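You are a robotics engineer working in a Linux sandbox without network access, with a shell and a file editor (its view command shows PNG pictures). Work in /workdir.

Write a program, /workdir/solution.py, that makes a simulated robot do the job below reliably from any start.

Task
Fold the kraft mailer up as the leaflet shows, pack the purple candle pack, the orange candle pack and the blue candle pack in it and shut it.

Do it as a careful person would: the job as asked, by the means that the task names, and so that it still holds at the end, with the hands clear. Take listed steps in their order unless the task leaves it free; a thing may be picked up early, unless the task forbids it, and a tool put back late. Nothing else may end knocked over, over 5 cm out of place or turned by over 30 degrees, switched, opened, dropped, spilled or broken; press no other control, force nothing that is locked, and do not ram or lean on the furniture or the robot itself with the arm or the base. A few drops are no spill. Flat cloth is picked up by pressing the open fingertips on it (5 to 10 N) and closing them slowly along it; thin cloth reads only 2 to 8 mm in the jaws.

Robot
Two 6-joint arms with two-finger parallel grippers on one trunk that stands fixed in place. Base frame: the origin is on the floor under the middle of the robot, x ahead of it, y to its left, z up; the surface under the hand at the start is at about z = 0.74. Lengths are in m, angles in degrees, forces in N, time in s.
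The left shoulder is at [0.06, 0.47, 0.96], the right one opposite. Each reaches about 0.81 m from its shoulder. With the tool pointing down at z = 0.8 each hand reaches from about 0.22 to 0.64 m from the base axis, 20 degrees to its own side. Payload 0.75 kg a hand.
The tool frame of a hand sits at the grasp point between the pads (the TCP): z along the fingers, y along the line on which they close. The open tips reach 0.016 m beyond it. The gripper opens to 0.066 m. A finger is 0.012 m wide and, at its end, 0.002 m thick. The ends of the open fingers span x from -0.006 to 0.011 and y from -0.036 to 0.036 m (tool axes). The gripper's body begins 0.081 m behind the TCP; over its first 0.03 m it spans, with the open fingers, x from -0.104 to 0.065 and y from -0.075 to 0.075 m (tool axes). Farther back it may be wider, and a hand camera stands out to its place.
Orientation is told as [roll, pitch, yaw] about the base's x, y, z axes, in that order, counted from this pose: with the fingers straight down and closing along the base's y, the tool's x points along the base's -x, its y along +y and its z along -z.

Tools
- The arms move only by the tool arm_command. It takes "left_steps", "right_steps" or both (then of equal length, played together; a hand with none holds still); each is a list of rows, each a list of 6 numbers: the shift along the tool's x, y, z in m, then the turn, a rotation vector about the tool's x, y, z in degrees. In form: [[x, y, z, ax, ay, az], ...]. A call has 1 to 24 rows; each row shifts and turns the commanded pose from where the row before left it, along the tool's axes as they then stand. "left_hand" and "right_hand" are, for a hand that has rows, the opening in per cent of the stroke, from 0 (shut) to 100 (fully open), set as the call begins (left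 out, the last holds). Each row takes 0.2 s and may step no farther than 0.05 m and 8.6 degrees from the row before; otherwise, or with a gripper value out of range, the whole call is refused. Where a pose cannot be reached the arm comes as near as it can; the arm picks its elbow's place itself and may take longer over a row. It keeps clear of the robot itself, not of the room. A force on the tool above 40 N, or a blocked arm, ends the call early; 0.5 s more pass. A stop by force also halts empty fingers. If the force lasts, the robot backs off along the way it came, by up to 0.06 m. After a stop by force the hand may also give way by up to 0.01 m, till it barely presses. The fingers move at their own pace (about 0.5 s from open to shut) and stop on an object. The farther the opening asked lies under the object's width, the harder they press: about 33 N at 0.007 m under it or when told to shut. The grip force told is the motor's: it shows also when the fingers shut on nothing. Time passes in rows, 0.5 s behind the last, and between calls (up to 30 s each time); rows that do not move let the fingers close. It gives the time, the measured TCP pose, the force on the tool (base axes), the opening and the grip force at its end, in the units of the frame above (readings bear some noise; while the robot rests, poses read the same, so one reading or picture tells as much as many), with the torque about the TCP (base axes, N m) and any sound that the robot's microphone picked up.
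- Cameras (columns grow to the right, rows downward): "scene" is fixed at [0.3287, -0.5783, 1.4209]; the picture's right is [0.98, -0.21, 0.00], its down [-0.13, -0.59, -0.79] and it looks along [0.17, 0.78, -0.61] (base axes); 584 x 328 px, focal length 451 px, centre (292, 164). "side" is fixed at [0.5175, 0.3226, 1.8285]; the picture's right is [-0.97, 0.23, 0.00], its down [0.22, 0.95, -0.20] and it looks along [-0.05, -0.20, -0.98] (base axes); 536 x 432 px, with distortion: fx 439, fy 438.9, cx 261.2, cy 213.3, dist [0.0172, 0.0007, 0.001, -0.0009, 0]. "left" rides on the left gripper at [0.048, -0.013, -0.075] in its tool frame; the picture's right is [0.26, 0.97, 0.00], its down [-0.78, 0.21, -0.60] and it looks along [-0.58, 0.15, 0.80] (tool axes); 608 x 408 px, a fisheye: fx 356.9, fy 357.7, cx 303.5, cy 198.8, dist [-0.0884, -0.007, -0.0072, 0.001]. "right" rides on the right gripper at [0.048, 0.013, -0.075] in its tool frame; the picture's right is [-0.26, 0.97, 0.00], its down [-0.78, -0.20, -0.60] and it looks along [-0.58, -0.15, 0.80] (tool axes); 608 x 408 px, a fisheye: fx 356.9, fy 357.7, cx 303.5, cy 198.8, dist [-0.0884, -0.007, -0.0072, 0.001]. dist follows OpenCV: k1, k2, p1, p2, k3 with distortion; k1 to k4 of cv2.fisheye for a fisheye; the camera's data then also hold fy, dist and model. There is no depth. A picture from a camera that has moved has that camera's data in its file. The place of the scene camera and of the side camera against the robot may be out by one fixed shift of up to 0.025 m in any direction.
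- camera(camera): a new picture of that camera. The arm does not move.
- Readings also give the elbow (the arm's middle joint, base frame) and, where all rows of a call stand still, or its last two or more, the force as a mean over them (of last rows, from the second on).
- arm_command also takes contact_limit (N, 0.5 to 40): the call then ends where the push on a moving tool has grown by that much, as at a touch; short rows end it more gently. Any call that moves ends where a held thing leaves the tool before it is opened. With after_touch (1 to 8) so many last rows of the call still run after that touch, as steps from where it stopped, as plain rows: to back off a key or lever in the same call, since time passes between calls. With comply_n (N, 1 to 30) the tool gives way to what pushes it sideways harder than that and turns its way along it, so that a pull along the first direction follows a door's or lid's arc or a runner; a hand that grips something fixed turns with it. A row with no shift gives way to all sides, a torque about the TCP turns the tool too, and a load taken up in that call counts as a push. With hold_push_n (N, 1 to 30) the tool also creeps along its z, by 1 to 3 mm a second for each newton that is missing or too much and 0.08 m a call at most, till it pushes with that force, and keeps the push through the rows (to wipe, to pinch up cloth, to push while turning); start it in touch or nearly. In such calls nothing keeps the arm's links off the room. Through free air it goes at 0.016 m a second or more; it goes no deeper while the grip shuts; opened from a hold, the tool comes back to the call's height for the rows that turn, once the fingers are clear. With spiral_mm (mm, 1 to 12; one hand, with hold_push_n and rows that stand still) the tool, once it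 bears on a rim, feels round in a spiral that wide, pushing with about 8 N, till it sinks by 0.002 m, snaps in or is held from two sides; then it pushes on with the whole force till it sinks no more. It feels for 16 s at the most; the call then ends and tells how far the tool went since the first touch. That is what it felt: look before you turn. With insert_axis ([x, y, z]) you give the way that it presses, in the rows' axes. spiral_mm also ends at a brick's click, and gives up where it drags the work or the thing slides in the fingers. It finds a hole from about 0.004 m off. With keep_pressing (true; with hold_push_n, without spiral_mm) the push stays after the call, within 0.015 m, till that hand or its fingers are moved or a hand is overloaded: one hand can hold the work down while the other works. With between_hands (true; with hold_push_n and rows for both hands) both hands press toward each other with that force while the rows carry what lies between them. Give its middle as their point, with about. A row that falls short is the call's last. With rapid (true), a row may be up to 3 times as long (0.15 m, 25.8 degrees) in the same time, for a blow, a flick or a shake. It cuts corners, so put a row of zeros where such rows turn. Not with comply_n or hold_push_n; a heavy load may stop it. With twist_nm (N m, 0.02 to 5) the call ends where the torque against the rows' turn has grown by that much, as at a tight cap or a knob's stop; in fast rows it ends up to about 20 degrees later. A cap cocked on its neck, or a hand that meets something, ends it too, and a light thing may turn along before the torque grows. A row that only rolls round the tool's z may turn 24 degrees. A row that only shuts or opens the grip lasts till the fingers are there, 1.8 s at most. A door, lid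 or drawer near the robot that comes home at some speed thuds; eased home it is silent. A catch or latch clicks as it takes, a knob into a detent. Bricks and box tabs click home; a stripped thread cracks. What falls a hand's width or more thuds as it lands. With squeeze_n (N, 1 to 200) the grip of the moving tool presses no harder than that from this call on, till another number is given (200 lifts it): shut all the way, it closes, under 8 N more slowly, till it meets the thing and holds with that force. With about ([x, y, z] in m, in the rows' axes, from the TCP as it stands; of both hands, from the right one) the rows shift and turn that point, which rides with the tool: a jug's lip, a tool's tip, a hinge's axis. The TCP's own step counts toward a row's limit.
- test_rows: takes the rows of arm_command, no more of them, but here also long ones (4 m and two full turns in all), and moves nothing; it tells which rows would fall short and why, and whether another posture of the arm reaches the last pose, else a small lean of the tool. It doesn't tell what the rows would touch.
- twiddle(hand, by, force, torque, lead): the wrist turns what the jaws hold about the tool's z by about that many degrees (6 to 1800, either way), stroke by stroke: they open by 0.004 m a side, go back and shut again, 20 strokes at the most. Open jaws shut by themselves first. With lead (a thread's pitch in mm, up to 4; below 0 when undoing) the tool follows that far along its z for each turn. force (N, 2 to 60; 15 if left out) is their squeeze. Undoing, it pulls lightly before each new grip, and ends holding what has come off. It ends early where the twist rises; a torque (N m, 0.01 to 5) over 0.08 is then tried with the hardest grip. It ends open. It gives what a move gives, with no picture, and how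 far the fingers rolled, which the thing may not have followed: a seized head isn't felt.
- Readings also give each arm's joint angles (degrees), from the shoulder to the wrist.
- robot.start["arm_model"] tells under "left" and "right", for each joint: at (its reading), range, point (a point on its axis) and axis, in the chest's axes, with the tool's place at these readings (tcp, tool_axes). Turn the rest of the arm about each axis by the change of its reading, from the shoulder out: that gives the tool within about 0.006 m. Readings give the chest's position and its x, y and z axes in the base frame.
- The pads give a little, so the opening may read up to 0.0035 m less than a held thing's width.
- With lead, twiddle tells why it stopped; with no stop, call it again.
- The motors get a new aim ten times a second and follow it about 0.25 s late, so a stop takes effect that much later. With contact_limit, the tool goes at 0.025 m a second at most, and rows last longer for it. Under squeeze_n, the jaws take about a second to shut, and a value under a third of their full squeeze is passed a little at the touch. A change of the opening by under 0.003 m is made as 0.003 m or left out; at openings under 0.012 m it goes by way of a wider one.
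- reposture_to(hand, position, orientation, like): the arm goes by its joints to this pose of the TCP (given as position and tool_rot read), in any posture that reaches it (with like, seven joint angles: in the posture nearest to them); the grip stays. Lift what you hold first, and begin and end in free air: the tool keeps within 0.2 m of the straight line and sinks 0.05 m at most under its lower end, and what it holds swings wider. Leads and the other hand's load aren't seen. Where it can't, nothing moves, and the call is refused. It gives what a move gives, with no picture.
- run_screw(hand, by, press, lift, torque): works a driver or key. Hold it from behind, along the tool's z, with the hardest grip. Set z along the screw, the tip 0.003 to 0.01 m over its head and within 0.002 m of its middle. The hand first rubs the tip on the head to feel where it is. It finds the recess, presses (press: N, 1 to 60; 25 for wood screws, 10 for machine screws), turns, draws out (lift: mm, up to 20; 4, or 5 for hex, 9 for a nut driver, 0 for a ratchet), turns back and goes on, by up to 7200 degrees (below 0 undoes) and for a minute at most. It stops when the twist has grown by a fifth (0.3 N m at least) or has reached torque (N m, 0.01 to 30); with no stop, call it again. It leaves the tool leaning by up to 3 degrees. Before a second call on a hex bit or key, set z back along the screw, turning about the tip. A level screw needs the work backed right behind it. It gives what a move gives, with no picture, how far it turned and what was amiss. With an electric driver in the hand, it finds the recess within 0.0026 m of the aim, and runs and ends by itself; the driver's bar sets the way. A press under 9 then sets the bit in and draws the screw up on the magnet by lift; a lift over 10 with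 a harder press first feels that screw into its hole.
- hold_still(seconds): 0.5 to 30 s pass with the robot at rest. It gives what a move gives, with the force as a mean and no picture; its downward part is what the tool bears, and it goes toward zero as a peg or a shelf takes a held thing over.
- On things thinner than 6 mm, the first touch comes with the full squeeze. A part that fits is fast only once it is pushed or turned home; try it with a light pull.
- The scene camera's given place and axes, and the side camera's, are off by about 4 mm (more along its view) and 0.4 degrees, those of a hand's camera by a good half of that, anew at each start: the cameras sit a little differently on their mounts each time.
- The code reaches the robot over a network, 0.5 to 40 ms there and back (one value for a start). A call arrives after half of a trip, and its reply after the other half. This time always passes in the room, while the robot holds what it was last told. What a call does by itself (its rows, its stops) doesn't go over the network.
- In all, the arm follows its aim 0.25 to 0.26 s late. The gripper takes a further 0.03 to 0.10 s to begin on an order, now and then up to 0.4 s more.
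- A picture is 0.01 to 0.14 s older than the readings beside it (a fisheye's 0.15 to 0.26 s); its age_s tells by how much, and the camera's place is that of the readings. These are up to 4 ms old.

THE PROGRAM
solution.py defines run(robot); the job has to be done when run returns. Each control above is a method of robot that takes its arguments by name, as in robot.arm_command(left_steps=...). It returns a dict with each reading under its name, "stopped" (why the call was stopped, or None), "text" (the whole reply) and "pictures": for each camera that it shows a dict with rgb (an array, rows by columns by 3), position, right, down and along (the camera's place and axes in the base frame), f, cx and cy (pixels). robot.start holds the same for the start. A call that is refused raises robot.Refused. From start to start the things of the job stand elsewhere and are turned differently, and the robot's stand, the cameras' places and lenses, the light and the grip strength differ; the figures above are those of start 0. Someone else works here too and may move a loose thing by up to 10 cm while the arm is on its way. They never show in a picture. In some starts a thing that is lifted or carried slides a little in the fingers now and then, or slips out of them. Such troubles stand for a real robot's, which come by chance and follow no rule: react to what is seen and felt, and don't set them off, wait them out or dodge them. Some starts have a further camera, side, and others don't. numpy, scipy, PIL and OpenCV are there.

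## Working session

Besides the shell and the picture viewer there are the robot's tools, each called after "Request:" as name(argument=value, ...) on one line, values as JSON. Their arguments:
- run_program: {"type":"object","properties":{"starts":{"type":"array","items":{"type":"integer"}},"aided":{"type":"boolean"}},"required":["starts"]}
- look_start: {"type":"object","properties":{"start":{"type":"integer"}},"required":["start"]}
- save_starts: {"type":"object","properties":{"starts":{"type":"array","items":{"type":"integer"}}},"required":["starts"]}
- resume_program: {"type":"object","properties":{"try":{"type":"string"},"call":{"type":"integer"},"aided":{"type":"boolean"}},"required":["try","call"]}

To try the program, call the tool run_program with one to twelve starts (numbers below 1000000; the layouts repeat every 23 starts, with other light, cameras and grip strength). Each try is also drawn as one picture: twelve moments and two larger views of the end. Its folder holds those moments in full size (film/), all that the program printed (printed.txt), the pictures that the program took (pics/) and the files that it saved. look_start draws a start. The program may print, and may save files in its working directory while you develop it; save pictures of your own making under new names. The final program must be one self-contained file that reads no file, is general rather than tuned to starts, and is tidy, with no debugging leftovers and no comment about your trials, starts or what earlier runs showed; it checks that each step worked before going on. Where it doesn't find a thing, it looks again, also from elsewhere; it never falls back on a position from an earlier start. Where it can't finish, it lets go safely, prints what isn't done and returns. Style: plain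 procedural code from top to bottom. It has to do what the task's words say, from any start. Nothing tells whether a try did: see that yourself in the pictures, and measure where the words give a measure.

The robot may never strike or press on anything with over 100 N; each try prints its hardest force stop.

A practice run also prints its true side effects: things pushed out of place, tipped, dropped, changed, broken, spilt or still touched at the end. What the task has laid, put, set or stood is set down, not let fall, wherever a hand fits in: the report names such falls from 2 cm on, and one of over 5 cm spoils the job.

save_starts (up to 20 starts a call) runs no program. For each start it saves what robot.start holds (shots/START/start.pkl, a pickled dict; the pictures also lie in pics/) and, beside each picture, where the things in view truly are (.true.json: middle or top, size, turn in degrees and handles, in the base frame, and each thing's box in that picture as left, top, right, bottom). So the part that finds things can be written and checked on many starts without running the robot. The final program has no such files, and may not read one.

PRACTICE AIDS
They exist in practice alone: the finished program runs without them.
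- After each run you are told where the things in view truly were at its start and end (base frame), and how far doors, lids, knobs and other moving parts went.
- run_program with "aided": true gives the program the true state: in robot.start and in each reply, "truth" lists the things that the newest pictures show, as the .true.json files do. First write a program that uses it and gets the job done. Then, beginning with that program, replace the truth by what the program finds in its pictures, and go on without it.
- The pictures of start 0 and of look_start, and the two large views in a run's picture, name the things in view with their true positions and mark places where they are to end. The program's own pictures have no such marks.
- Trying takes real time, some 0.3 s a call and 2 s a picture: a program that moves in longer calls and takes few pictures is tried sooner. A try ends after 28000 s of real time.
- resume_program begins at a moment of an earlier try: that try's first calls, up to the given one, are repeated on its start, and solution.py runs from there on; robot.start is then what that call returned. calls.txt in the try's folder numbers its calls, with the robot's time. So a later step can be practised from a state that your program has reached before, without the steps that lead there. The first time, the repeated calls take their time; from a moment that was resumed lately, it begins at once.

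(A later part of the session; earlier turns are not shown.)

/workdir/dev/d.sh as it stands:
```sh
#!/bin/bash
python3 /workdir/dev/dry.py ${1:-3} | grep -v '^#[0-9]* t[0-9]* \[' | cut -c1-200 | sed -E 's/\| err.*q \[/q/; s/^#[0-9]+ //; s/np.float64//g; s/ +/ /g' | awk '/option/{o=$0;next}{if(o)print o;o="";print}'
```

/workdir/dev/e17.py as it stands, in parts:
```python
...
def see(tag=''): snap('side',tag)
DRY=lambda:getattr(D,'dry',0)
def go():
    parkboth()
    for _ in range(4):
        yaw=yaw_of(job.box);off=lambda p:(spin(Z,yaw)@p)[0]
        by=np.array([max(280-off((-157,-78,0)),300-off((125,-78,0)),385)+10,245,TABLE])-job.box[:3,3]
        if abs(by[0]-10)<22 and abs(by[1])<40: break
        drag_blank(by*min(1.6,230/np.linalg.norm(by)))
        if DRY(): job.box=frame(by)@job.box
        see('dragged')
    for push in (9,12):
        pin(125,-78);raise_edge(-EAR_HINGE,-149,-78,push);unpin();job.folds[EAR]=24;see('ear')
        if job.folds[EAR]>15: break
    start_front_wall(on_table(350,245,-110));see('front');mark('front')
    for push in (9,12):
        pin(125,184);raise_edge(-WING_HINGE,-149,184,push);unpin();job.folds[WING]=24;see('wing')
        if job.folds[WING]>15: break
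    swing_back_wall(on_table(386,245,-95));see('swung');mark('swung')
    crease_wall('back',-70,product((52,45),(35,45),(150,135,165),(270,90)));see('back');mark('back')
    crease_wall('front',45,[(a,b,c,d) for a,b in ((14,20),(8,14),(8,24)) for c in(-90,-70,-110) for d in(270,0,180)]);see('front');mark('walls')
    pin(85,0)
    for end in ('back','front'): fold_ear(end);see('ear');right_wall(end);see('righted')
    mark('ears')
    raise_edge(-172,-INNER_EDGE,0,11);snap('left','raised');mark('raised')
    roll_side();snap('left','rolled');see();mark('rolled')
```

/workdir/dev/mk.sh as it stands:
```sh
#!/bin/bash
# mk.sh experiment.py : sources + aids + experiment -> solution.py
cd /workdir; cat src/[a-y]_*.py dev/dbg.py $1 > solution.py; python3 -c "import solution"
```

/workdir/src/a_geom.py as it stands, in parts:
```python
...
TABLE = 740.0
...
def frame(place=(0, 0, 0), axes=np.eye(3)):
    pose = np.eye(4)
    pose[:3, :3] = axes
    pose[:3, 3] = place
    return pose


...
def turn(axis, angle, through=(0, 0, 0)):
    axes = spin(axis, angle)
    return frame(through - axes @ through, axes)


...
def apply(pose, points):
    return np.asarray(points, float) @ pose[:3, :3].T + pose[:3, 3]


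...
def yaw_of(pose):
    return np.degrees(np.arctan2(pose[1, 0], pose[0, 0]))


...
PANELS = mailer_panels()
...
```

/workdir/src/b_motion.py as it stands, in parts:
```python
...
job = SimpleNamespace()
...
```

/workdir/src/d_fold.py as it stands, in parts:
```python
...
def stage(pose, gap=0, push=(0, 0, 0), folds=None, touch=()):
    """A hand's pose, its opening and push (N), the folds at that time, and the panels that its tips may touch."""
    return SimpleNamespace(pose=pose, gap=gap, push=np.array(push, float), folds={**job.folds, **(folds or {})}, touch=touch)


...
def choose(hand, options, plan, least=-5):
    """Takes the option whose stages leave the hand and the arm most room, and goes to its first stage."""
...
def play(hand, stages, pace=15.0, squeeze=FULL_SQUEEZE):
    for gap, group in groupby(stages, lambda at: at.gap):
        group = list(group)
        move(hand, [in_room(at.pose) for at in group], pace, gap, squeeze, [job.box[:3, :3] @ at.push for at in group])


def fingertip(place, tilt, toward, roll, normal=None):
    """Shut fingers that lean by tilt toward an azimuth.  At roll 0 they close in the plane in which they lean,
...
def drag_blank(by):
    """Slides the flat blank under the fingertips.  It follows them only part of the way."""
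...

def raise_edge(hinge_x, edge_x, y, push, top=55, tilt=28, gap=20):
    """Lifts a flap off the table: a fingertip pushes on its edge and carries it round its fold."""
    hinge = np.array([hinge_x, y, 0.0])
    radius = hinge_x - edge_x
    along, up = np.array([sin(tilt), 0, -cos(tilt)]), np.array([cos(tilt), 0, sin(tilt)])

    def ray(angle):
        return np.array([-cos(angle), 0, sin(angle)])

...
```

```bash
cd /workdir; python3 - <<'E'
s=open('src/d_fold.py').read()
s=s.replace('''def raise_edge(''','''def turn_blank(angle):
    """Turns the flat blank clockwise, with a fingertip in the corner between the tuck flap and the left wing."""
    def plan(tilt, toward, roll):
        def at(x, y, z, turned=0, push=0):
            place = apply(turn(Z, -turned, (0, -25, 0)), (x, y, z))
            return stage(fingertip(place, tilt, toward, roll, Z), push=-push * Z, touch=list(PANELS))

        return ([at(-108, 240, 40), at(-108, 240, 8), at(-108, 240, -1, 0, 6)]
                + [at(-93, 226, -1, turned, 6) for turned in np.linspace(0, angle, 7)] + [at(-104, 236, 3, angle), at(-104, 236, 40, angle)])

    stages = choose("left", product((0, 10), (200,), (0, 180, 90, 270)), plan, -8)
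    play("left", stages[1:], 10)
    job.box = job.box @ turn(Z, -angle, (0, -25, 0))


def raise_edge(''',1)
open('src/d_fold.py','w').write(s)
s=open('dev/e17.py').read()
a=s.index("    for _ in range(4):");b=s.index("    for push in (9,12):")
s=s[:a]+'''    for _ in range(7):
        askew=yaw_of(job.box)>-92
        by=np.array([375 if askew else 415,255,TABLE])-job.box[:3,3]
        if abs(by[0])>27 or abs(by[1])>32:
            drag_blank(by*min(1.6,230/np.linalg.norm(by)))
            if DRY(): job.box=frame(by)@job.box
        elif askew: turn_blank(yaw_of(job.box)+103)
        else: break
        see('placed')
'''+s[b:]
open('dev/e17.py','w').write(s)
E
dev/mk.sh dev/e17.py && time dev/d.sh 3
```

```text
t0 start 3
t48 option (44, -100) card 8 arm 14
t61 pin r 125 -78 5 q 65 56 70 45 15 -55
t75 in l -135 -78 4 q 6 27 124 -39 46 50
t78 arc l -116 -78 41 q 3 20 125 -37 49 44
t94 FAILED Trouble('the fingers missed the left front ear') take_flap:764 < start_front_wall:772 < go:1023 < guarded:991
t94 real 4

real	0m3.962s
user	0m4.090s
sys	0m0.083s
```

```bash
cd /workdir; ls; ls src dev; wc -l src/* dev/*.py; cat src/a_geom.py
```

```text
dev
geo.py
m1.png
m2.png
m3.png
old
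pics
runs
shots
solution.py
src
start0
dev:
__pycache__
c1.py
c2.py
c3.py
c4.py
cam.py
chk.py
d.sh
dbg.py
dry.py
e1.py
e10.py
e11.py
e12.py
e13.py
e14.py
e15.py
e16.py
e17.py
e2.py
e3.py
e4.py
e5.py
e6.py
e7.py
e8.py
e9.py
ev.py
f1.py
lib.py
mk.sh
mont.py
o.sh
ops1.py
ops2.py
ops3.py
ops4.py
ops5.py
opt.py
ov.py
s1.py
s2.py
s3.py
s4.py
s5.py
s6.py
s7.py
s8.py
s9.py
t1.py
t2.py
t3.py
t4.py
t5.py
t6.py
t7.py
t8.py
t9.py
tab.py
vis.py

src:
a_geom.py
b_motion.py
d_fold.py
   275 src/a_geom.py
   311 src/b_motion.py
   348 src/d_fold.py
     9 dev/c1.py
    16 dev/c2.py
     8 dev/c3.py
    14 dev/c4.py
    48 dev/cam.py
    33 dev/chk.py
    69 dev/dbg.py
    27 dev/dry.py
    38 dev/e1.py
    18 dev/e10.py
     9 dev/e11.py
    21 dev/e12.py
    21 dev/e13.py
    17 dev/e14.py
    28 dev/e15.py
    25 dev/e16.py
    31 dev/e17.py
    26 dev/e2.py
    10 dev/e3.py
    29 dev/e4.py
    10 dev/e5.py
    19 dev/e6.py
    11 dev/e7.py
    10 dev/e8.py
     8 dev/e9.py
    35 dev/ev.py
    23 dev/f1.py
   197 dev/lib.py
     9 dev/mont.py
    43 dev/ops1.py
    28 dev/ops2.py
   161 dev/ops3.py
   106 dev/ops4.py
   130 dev/ops5.py
    27 dev/opt.py
     8 dev/ov.py
    25 dev/s1.py
    35 dev/s2.py
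    16 dev/s3.py
    13 dev/s4.py
    15 dev/s5.py
    11 dev/s6.py
    14 dev/s7.py
    13 dev/s8.py
    13 dev/s9.py
    13 dev/t1.py
     6 dev/t2.py
    24 dev/t3.py
    11 dev/t4.py
    27 dev/t5.py
    20 dev/t6.py
    12 dev/t7.py
     5 dev/t8.py
    24 dev/t9.py
     9 dev/tab.py
    58 dev/vis.py
  2620 total
"""Folds a kraft mailer, packs three candle packs in it and shuts it.

Lengths are in mm and angles in degrees unless a name says otherwise.  A pose is a 4 x 4 matrix.
A hand's pose is that of the point between its fingertips, with the tool's axes.
"""
from itertools import groupby, product
from types import SimpleNamespace

import cv2
import numpy as np
from scipy import ndimage
from scipy.optimize import least_squares
from scipy.spatial import cKDTree
from scipy.spatial.transform import Rotation

TABLE = 740.0
HANDS = ("left", "right")
X, Y, Z = np.eye(3)
FAR = np.array([[5000.0, 0, 0]])


class Trouble(Exception):
    """A step cannot be done, or did not work."""


# ---------------------------------------------------------------- geometry

def sin(angle):
    return np.sin(np.radians(angle))


def cos(angle):
    return np.cos(np.radians(angle))


def unit(vector):
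    vector = np.asarray(vector, float)
    return vector / np.linalg.norm(vector, axis=-1, keepdims=True)


def wrap(angle):
    return (angle + 180) % 360 - 180


def frame(place=(0, 0, 0), axes=np.eye(3)):
    pose = np.eye(4)
    pose[:3, :3] = axes
    pose[:3, 3] = place
    return pose


def shift(x=0, y=0, z=0):
    return frame((x, y, z))


def spin(axis, angle):
    """Matrix of a turn about a unit axis."""
    k = np.array([[0, -axis[2], axis[1]], [axis[2], 0, -axis[0]], [-axis[1], axis[0], 0]])
    return np.eye(3) + sin(angle) * k + (1 - cos(angle)) * k @ k


def turn(axis, angle, through=(0, 0, 0)):
    axes = spin(axis, angle)
    return frame(through - axes @ through, axes)


def invert(pose):
    return frame(-pose[:3, :3].T @ pose[:3, 3], pose[:3, :3].T)


def apply(pose, points):
    return np.asarray(points, float) @ pose[:3, :3].T + pose[:3, 3]


def on_table(x, y, yaw):
    return frame((x, y, TABLE), spin(Z, yaw))


def yaw_of(pose):
    return np.degrees(np.arctan2(pose[1, 0], pose[0, 0]))


def rotation_between(a, b):
    return Rotation.from_matrix(a[:3, :3].T @ b[:3, :3]).as_rotvec(degrees=True)


def blend(a, b, share):
    axes = a[:3, :3] @ Rotation.from_rotvec(share * rotation_between(a, b), degrees=True).as_matrix()
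    return frame(a[:3, 3] + share * (b[:3, 3] - a[:3, 3]), axes)


def steps_between(a, b, length, angle):
    return max(np.linalg.norm(b[:3, 3] - a[:3, 3]) / length, np.linalg.norm(rotation_between(a, b)) / angle)


def aim(tip, along, across):
    """A hand's pose: fingertips at tip, pointing along, closing as nearly as can be across."""
    along = unit(along)
    across = unit(across - along * np.dot(across, along))
    return frame(tip, np.column_stack([np.cross(across, along), across, along]))


def leaning(tilt, toward):
    """The direction of fingers whose hand leans by tilt toward the given azimuth."""
    return np.array([-sin(tilt) * cos(toward), -sin(tilt) * sin(toward), -cos(tilt)])


# ---------------------------------------------------------------- the arms

SHOULDER = {"left": np.array([60.0, 470, 960]), "right": np.array([60.0, -470, 960])}
JOINT_SIGN = {"left": np.array([-1, 1, 1, -1, 1, -1]), "right": np.ones(6)}
JOINT_RANGE = np.array([[-175, 175], [-104, 70], [18, 178], [-175, 175], [-105, 126], [-175, 175]])
UPPER_ARM = np.array([59.5, 0, 300])
FOREARM = 300.0
TIP = np.array([2.0, 0, 18])  # from the tool's grasp point
HAND_LENGTH = np.array([0, 0, 200.0]) + TIP
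DOWN = np.diag([-1.0, 1, -1])
OPEN = 66.0


def arm_links(hand, q):
    """The hand's pose, and a point on and the direction of each joint's axis."""
    r1 = spin(Z, q[0])
    r2 = r1 @ spin(Y, q[1])
    r3 = r2 @ spin(Y, q[2])
    r4 = r3 @ spin(Z, q[3])
    r5 = r4 @ spin(Y, q[4])
    r6 = r5 @ spin(Z, q[5])
    elbow = SHOULDER[hand] + r2 @ UPPER_ARM
    wrist = elbow + FOREARM * r3[:, 2]
    points = np.array([SHOULDER[hand], SHOULDER[hand], elbow, wrist, wrist, wrist])
    axes = np.array([r1[:, 2], r2[:, 1], r3[:, 1], r4[:, 2], r5[:, 1], r6[:, 2]])
    return frame(wrist + r6 @ HAND_LENGTH, r6), points, axes


def forward(hand, q):
    return arm_links(hand, q)[0]


def postures(hand, pose):
    """The two sets of joint angles, one for each way to bend the wrist, that give a pose."""
    wrist = apply(pose, -HAND_LENGTH) - SHOULDER[hand]
    upper = np.linalg.norm(UPPER_ARM)
    kink = np.arctan2(UPPER_ARM[0], UPPER_ARM[2])
    c = (wrist @ wrist - upper ** 2 - FOREARM ** 2) / (2 * upper * FOREARM)
    if abs(c) > 1:
        return []
    bend = np.arccos(c)
    pitch = np.arctan2(np.hypot(*wrist[:2]), wrist[2]) - np.arctan2(FOREARM * np.sin(bend), upper + FOREARM * c)
    arm = np.degrees([np.arctan2(wrist[1], wrist[0]), pitch - kink, bend + kink])
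    w = (spin(Z, arm[0]) @ spin(Y, arm[1] + arm[2])).T @ pose[:3, :3]
    return [np.r_[arm, np.degrees([np.arctan2(s * w[1, 2], s * w[0, 2]), s * np.arccos(np.clip(w[2, 2], -1, 1)),
                                   np.arctan2(s * w[2, 1], -s * w[2, 0])])] for s in (1, -1)]


def nearest_posture(hand, pose, near):
    found = [near + wrap(q - near) for q in postures(hand, pose)]
    return min(found, key=lambda q: np.abs(q - near).sum()) if found else None


def joint_room(q):
    """How far a posture is from the joints' stops and from a straight wrist."""
    return min((q - JOINT_RANGE[:, 0]).min(), (JOINT_RANGE[:, 1] - q).min(), 2 * (abs(q[4]) - 5))


def hand_blocks():
    """The hand as boxes (lowest corner, highest corner), and the finger that each moves with."""
    blocks = [((-24, -76, -120), (18, 76, -90), 0), ((-37, -45, -153), (23, 45, -118), 0),
              ((-108, -23, -158), (-57, 23, -106), 0), ((-62, -25, -158), (-22, 25, -122), 0),
              ((15, -28, -118), (64, 28, -88), 0), ((-27, -35, -243), (23, 35, -153), 0)]
    for finger in (1, -1):
        for back in range(10, 100, 10):
            flare = min(68, back - 3)
            near, far = sorted([finger * 0.09 * (back - 10), finger * (2 + 0.37 * flare)])
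            blocks.append(((-5 - 0.42 * flare, near, -back), (5 + 0.28 * flare, far, 10 - back), finger))
    return [np.array(column, float) for column in zip(*blocks)]


BLOCK_LOW, BLOCK_HIGH, BLOCK_FINGER = hand_blocks()
CORNERS = np.array([[i, j, k] for i in (0, 1) for j in (0, 1) for k in (0, 1)])


def blocks_at(gap, skip):
    """The hand's boxes at an opening, without the last skip mm of the fingers."""
    keep = BLOCK_HIGH[:, 2] <= -skip
    offset = np.outer(BLOCK_FINGER * gap / 2, Y)
    return (BLOCK_LOW + offset)[keep], (BLOCK_HIGH + offset)[keep]


def hand_clearance(pose, gap, points, skip=0):
    """The least distance from the hand to some points; below 0 where they are inside it."""
    low, high = blocks_at(gap, skip)
    local = apply(invert(pose), points)[:, None]
    outside = np.maximum(low - local, local - high)
    return (np.linalg.norm(np.maximum(outside, 0), axis=2) + np.minimum(outside.max(2), 0)).min()


def hand_corners(pose, gap, skip=0):
    low, high = blocks_at(gap, skip)
    return apply(pose, (low[:, None] + CORNERS * (high - low)[:, None]).reshape(-1, 3))


def arm_points(hand, q, gap):
    """Points on the hand and the forearm."""
    pose, joints, axes = arm_links(hand, q)
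    ring = [side * 33 * axes[4] + up * 24 * np.cross(axes[3], axes[4]) for side in (-1, 1) for up in (-1, 1)]
    forearm = [joints[3] - back * axes[3] + offset for back in range(0, 300, 25) for offset in ring]
    return np.vstack([hand_corners(pose, gap), forearm])


# ---------------------------------------------------------------- the mailer
# Its frame has the origin on the table under the middle of the base, x to the right and y toward the lid.
# A panel's own frame is that of the flat blank with z = 0 in the middle of the card.

CARD = 3.0
WALL_HINGE, LID_HINGE, TUCK_HINGE = 54.0, 118.7, 225.0
EAR_HINGE, WING_HINGE = 99.8, 92.0
OUTER_HINGE, TOP_HINGE, INNER_HINGE, INNER_EDGE = 103.3, 168.3, 175.3, 239.3
SIDES = {"left": -1, "right": 1}
ENDS = {"front": -1, "back": 1}


def mirrored(half):
    return half + [(-x, y) for x, y in reversed(half)]


def mailer_panels():
    """Each panel's parent, a point on its hinge, the way that it points from there, and its outline."""
    panels = {
        "base": (None, None, None, mirrored([(OUTER_HINGE, -54), (OUTER_HINGE, 54)])),
        "front": ("base", -WALL_HINGE * Y, -Y, mirrored([(3, -108.5), (9, -113), (12, -119), (99, -119), (99, -54)])),
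        "back": ("base", WALL_HINGE * Y, Y, mirrored([(99, 54), (99, LID_HINGE)])),
        "lid": ("back", LID_HINGE * Y, Y, mirrored([(WING_HINGE, LID_HINGE), (WING_HINGE, TUCK_HINGE)])),
        "tuck": ("lid", TUCK_HINGE * Y, Y, mirrored([(88, TUCK_HINGE), (88, 266), (84.5, 277), (77, 283), (70, 284.5)])),
    }
    ear = [(EAR_HINGE, 57.3), (145.5, 57.3), (149, 61), (149, 101.5), (127, 115.7), (EAR_HINGE, 117.7)]
    wing = [(92, 121), (110, 126.5), (125, 138), (137, 151), (149, 168), (149, 199.5), (92, 220.5)]
    for side, s in SIDES.items():
        for end, e in ENDS.items():
            panels[f"{side} {end} ear"] = (end, s * EAR_HINGE * X, s * X, [(s * x, e * y) for x, y in ear])
        panels[f"{side} wing"] = ("lid", s * WING_HINGE * X, s * X, [(s * x, y) for x, y in wing])
        for name, parent, near, far, wide, narrow in (
                ("outer", "base", OUTER_HINGE, TOP_HINGE, 55.3, 55.3),
                ("top", f"{side} outer", TOP_HINGE, INNER_HINGE, 53, 52),
                ("inner", f"{side} top", INNER_HINGE, INNER_EDGE, 51.6, 48)):
            outline = [(s * near, -wide), (s * far, -narrow), (s * far, narrow), (s * near, wide)]
            panels[f"{side} {name}"] = (parent, s * near * X, s * X, outline)
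    return panels


PANELS = mailer_panels()


def panel_frame(name, folds):
    """A panel's pose in the mailer's frame, given the angle of each fold that is not flat."""
    parent, hinge, outward, _ = PANELS[name]
    if parent is None:
        return shift(z=CARD / 2)
    return panel_frame(parent, folds) @ turn(np.cross(outward, Z), folds.get(name, 0), hinge)


def panel_samples(name, spacing=6.0):
    outline = np.array(PANELS[name][3], np.float32)
    xs, ys = (np.arange(low + 2, high, spacing) for low, high in zip(outline.min(0), outline.max(0)))
    points = [(x, y) for x in xs for y in ys if cv2.pointPolygonTest(outline, (float(x), float(y)), False) > 0]
    for a, b in zip(outline, np.roll(outline, -1, 0)):
        points += list(np.linspace(a, b, int(np.linalg.norm(b - a) / spacing) + 1, endpoint=False))
    return np.column_stack([points, np.zeros(len(points))])


SAMPLES = {name: panel_samples(name) for name in PANELS}


def mailer_points(folds, without=()):
    return np.vstack([FAR] + [apply(panel_frame(name, folds), SAMPLES[name]) for name in PANELS if name not in without])
```

```bash
cd /workdir; cat src/b_motion.py
```

```text
# ---------------------------------------------------------------- moving the arms
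# The joints are soft, rub, and are read with an offset.  Each command therefore leads the wanted
# angles by what friction, weight and the wanted push take up.

STIFFNESS = np.array([110, 230, 230, 50, 100, 13.0])  # N m per radian
HALF_TURN = turn(Z, 180)
FULL_SQUEEZE = 200

job = SimpleNamespace()
arms = {hand: SimpleNamespace() for hand in HANDS}


def begin(robot):
    job.robot, job.reading = robot, robot.start
    job.box, job.folds, job.obstacles, job.pinned = None, dict.fromkeys(PANELS, 0.0), [], False
    for hand, arm in arms.items():
        arm.offset, arm.push, arm.load = np.zeros(6), np.zeros(3), None
        restart(hand)


def restart(hand):
    """Takes the place where the hand is for the place where it was told to be."""
    arm = arms[hand]
    arm.told, arm.goal, arm.lead = pose_read(hand), joints(hand), np.zeros(6)


def pose_read(hand):
    axes = Rotation.from_euler("xyz", job.reading[hand + "_tool_rot"], degrees=True).as_matrix() @ DOWN
    return frame(1000 * np.array(job.reading[hand + "_position"]), axes) @ frame(TIP)


def joints(hand):
    """The true joint angles."""
    read = np.array(job.reading[hand + "_joint angles"])[[0, 1, 3, 4, 5, 6]] * JOINT_SIGN[hand]
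    if abs(read[4]) > 10:
        read = nearest_posture(hand, pose_read(hand), read)
    return read + arms[hand].offset


def pose_of(hand):
    return forward(hand, joints(hand))


def goal_of(hand):
    return forward(hand, arms[hand].goal)


def gap_of(hand):
    return 1000 * job.reading[hand + "_finger_gap"]


def friction_band(hand, q):
    """The leads at which each joint begins to move backward and forward."""
    pose, points, axes = arm_links(hand, q)
    masses = [(0.8, 0.3 * points[1] + 0.7 * points[2], 2), (0.7, (points[2] + points[3]) / 2, 4),
              (0.3, points[3] + 40 * pose[:3, 2], 5), (0.6, points[3] + 110 * pose[:3, 2] - 15 * pose[:3, 0], 6)]
    load = np.zeros(6)
    for mass, place, borne_by in masses:
        load[:borne_by] += -9.81e-3 * mass * (np.cross(place - points, Z) * axes).sum(1)[:borne_by]
    middle = np.array([0, -0.53, 0.40, -0.05, 0.06, 0]) + np.array([0, -0.119, -0.225, -0.66, -0.51, 0.86]) * load
    width = np.array([0.23, -0.06, 0.25, 0.05, 0.03, 0.34]) + np.array([0, 0.097, 0.036, 0.35, 0.21, -1]) * abs(load)
    return middle - np.maximum(width, 0), middle + np.maximum(width, 0)


def command_for(hand, q):
    """The pose to ask for so that the joints come to q."""
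    arm = arms[hand]
    arm.lead = np.clip(arm.lead + 4 * (q - arm.goal), *friction_band(hand, q))
    arm.goal = q
    pose, points, axes = arm_links(hand, q)
    torque = np.cross(axes, pose[:3, 3] - points) @ arm.push / 1000
    return forward(hand, q - arm.offset + arm.lead + np.degrees(torque / STIFFNESS))


def rows_between(a, b, count):
    a, b = a @ frame(-TIP), b @ frame(-TIP)
    turning = list(rotation_between(a, b) / count)
    return [[float(value) for value in list(blend(a, b, i / count)[:3, :3].T @ (b[:3, 3] - a[:3, 3]) / count / 1000) + turning]
            for i in range(count)]


def call(**arguments):
    """Plays rows.  Tells whether they ran to their end, which they don't when something leaves the fingers."""
    job.reading = job.robot.arm_command(**arguments)
    stopped = job.reading["stopped"]
    if stopped and "left the tool" not in stopped:
        for hand in HANDS:
            arms[hand].push = np.zeros(3)
            restart(hand)
        raise Trouble("the arm was stopped: " + stopped)
    return not stopped


def reposture(hand, q):
    """Goes to a posture by the joints.  After it the pose that the robot was told is known exactly."""
    arm = arms[hand]
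    arm.told = command_for(hand, q)
    tool = arm.told @ frame(-TIP)
    like = np.insert((q - arm.offset) * JOINT_SIGN[hand], 2, 0)
    job.reading = job.robot.reposture_to(
        hand=hand, position=(tool[:3, 3] / 1000).tolist(), like=like.tolist(),
        orientation=Rotation.from_matrix(tool[:3, :3] @ DOWN).as_euler("xyz", degrees=True).tolist())


def opening(hand, gap, squeeze):
    return {} if gap is None else {hand + "_hand": float(np.clip(100 * gap / OPEN, 0, 100)), "squeeze_n": squeeze}


def drive(hand, path, gap=None, squeeze=FULL_SQUEEZE, pushes=None):
    """Plays a list of postures, with an opening and a push (N) for each posture."""
    arm = arms[hand]
    pushes = [arm.push] * len(path) if pushes is None else pushes
    rows = []
    for q, arm.push in zip(path, pushes):
        asked = command_for(hand, q)
        rows += rows_between(arm.told, asked, int(steps_between(arm.told, asked, 46, 8.4)) + 1)
        arm.told = asked
    for first in range(0, len(rows), 24):
        if not call(**{hand + "_steps": rows[first:first + 24]}, **opening(hand, gap, squeeze)):
            reached = int(np.argmin(np.abs(np.array(path) - joints(hand)).max(1)))
            reposture(hand, path[reached])
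            if reached + 1 < len(path):
                drive(hand, path[reached + 1:], gap, squeeze, pushes[reached + 1:])
            return


def grip(hand, gap, squeeze=FULL_SQUEEZE):
    """Sets the opening and tells the one that the fingers have reached."""
    call(**{hand + "_steps": [[0] * 6] * 4}, **opening(hand, gap, squeeze))
    return gap_of(hand)


def wait(seconds):
    job.reading = job.robot.hold_still(seconds=seconds)


def trace(hand, q, poses, pace=25.0):
    """Joint angles that lead from q along straight lines through the poses; None where the arm can't."""
    path = []
    for target in poses:
        start, share = forward(hand, q), 0.0
        stride = 1 / max(1, np.ceil(steps_between(start, target, pace, min(8, pace / 3.5))))
        while share < 1 - 1e-6:
            for part in (1, 0.5, 0.25, 0.1):
                ahead = min(1, share + part * stride)
                found = nearest_posture(hand, blend(start, target, ahead), q)
                if found is None:
                    return None
                if np.abs(found - q).max() < 14:
                    break
            q, share = found, ahead
            path.append(q)
    return path


def move(hand, poses, pace=25.0, gap=None, squeeze=FULL_SQUEEZE, pushes=None):
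    """Straight moves through poses, by pace mm in each fifth of a second, pushing with a force (N) at each."""
    path, forces = [arms[hand].goal], [arms[hand].push]
    for i, pose in enumerate(poses):
        part = trace(hand, path[-1], [pose], pace)
        if part is None or min(joint_room(q) for q in part) < -3:
            raise Trouble(f"the {hand} arm cannot follow a move")
        path += part
        forces += list(np.linspace(forces[-1], np.zeros(3) if pushes is None else pushes[i], len(part) + 1)[1:])
    drive(hand, path[1:], gap, squeeze, forces[1:])


def press(hand, force):
    """Presses down with a force (N) from where the hand is."""
    arm = arms[hand]
    wanted = 0.8 * force
    for _ in range(3):
        pushes = np.linspace(arm.push, (*arm.push[:2], -wanted), 2 + int(abs(wanted + arm.push[2]) / 4))[1:]
        drive(hand, [arm.goal] * len(pushes), pushes=pushes)
        missing = force - job.reading[hand + "_contact_force"][2]
        if abs(missing) < 0.12 * force:
            return
        wanted = np.clip(wanted + 0.8 * missing, 0.3 * force, 2 * force)


def settle(hand, within=0.8):
    """Takes out what friction has left between the hand and its goal."""
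    arm = arms[hand]
    for _ in range(3):
        miss = arm.goal - joints(hand)
        if np.linalg.norm(goal_of(hand)[:3, 3] - pose_of(hand)[:3, 3]) < within:
            return
        low, high = friction_band(hand, arm.goal)
        edge = 0.1 * (high - low)
        moved = np.where(miss > 0, np.maximum(arm.lead + miss, high - edge), np.minimum(arm.lead + miss, low + edge))
        arm.lead = np.where(np.abs(miss) < 0.05, arm.lead, moved)
        asked = forward(hand, arm.goal - arm.offset + arm.lead)
        rows, arm.told = rows_between(arm.told, asked, 2), asked
        call(**{hand + "_steps": rows})


# ---------------------------------------------------------------- finding a way

def other(hand):
    return HANDS[hand == "left"]


def room_around(hand, q, gap, points):
    """The least distance of the hand and forearm from the table, the robot's stand, the other arm and the points."""
    pose = forward(hand, q)
    own = arm_points(hand, q, gap)
    if arms[hand].load is not None:
        own = np.vstack([own, apply(pose, arms[hand].load)])
    partner = other(hand)
    theirs = arm_points(partner, arms[partner].goal, gap_of(partner))
    near = np.vstack([points.data, theirs])
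    near = near[np.linalg.norm(near - apply(pose, (0, 0, -100)), axis=1) < 190]
    return min(own[:, 2].min() - TABLE, np.maximum(own[:, 0] - 195, own[:, 2] - 835).min(),
               points.query(own)[0].min(), cKDTree(theirs).query(own)[0].min() - 15,
               hand_clearance(pose, gap, near) if len(near) else 100)


def surroundings():
    points = [FAR] + job.obstacles
    if job.box is not None:
        points.append(apply(job.box, mailer_points(job.folds)))
    return cKDTree(np.vstack(points))


def joint_line(hand, a, b):
    count = max(1, int(np.ceil(np.abs(b - a).max() / 8)), int(np.ceil(steps_between(forward(hand, a), forward(hand, b), 36, 8))))
    return list(np.linspace(a, b, count + 1)[1:])


def way_points(hand, q):
    """Postures from which to leave or reach q: itself, then ever farther up and back."""
    pose = forward(hand, q)
    home = unit((SHOULDER[hand] - pose[:3, 3]) * (1, 1, 0))
    found = [q]
    for distance in (50, 100, 160, 230):
        for direction in (Z, -pose[:3, 2], unit(Z + home)):
            higher = nearest_posture(hand, frame(distance * direction) @ pose, q)
            if higher is not None and joint_room(higher) > 0 and np.abs(higher - q).max() < 100:
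                found.append(higher)
    return found


def find_way(hand, target, gap):
    """Postures by which the arm gets to the target without touching anything."""
    start, points = arms[hand].goal, surroundings()
    ends = [room_around(hand, q, gap, points) for q in (start, target)]

    def free(a, b, wanted):
        line = joint_line(hand, a, b)
        return all(room_around(hand, line[i], gap, points) > wanted for i in np.argsort(np.abs(np.linspace(-1, 1, len(line)))))

    for margin in (25, 12, 5):
        outs = [q for q in way_points(hand, start) if q is start or free(start, q, min(margin, ends[0] - 2))]
        ins = [q for q in way_points(hand, target) if q is target or free(target, q, min(margin, ends[1] - 2))]
        pairs = [(a, b) for a in outs for b in ins]
        pairs.sort(key=lambda pair: np.abs(np.diff([start, *pair, target], axis=0))[:, :3].sum())
        for a, b in pairs:
            if free(a, b, min([margin] + [room - 2 for room, q, end in zip(ends, (a, b), (start, target)) if q is end])):
                return [q for q in (a, b) if q is not start and q is not target] + [target]
    raise Trouble(f"the {hand} arm finds no free way")


def travel(hand, target, gap):
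    """Takes the hand through free air to a posture."""
    arm = arms[hand]
    arm.push = np.zeros(3)
    way = find_way(hand, target, max(gap, gap_of(hand)))
    gap = gap if arm.load is None else None
    path = [arm.goal]
    for q in way:
        if path[-1][4] * q[4] > 0:
            path += joint_line(hand, path[-1], q)
        else:
            drive(hand, path, gap)
            reposture(hand, q)
            path = [q]
    drive(hand, path, gap)
    reposture(hand, target)


def best_posture(hand, poses, flips=(False, True)):
    """For a row of poses: the room that the joints have, the first posture, and the hand's half turn if any."""
    best = (-np.inf, -np.inf, None, None)
    theirs = cKDTree(arm_points(other(hand), arms[other(hand)].goal, gap_of(other(hand))))
    for flip in flips:
        roll = HALF_TURN if flip else np.eye(4)
        for q in postures(hand, poses[0] @ roll):
            path = trace(hand, q, [pose @ roll for pose in poses], 40)
            if path is None:
                continue
            room = min(joint_room(p) for p in path)
            for p in path[::2]:
                points = arm_points(hand, p, 0)
                room = min(room, np.maximum(points[:, 0] - 195, points[:, 2] - 835).min(), theirs.query(points)[0].min() - 20,
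                           hand_clearance(forward(hand, p), 0, theirs.data) - 5,
                           hand_corners(forward(hand, p), 0, 60)[:, 2].min() - TABLE)
            score = min(room, 12) - np.abs(q - arms[hand].goal).max() / 40
            if room > 0 and score > best[0]:
                best = (score, room, q, roll)
    return best[1:]


def reach(hand, poses, gap, flips=(False, True)):
    """Brings the hand to the first pose, such that it can go on through the others.  Returns its half turn."""
    room, q, roll = best_posture(hand, poses, flips)
    if q is None:
        raise Trouble(f"the {hand} arm cannot reach")
    travel(hand, q, gap)
    return roll
```

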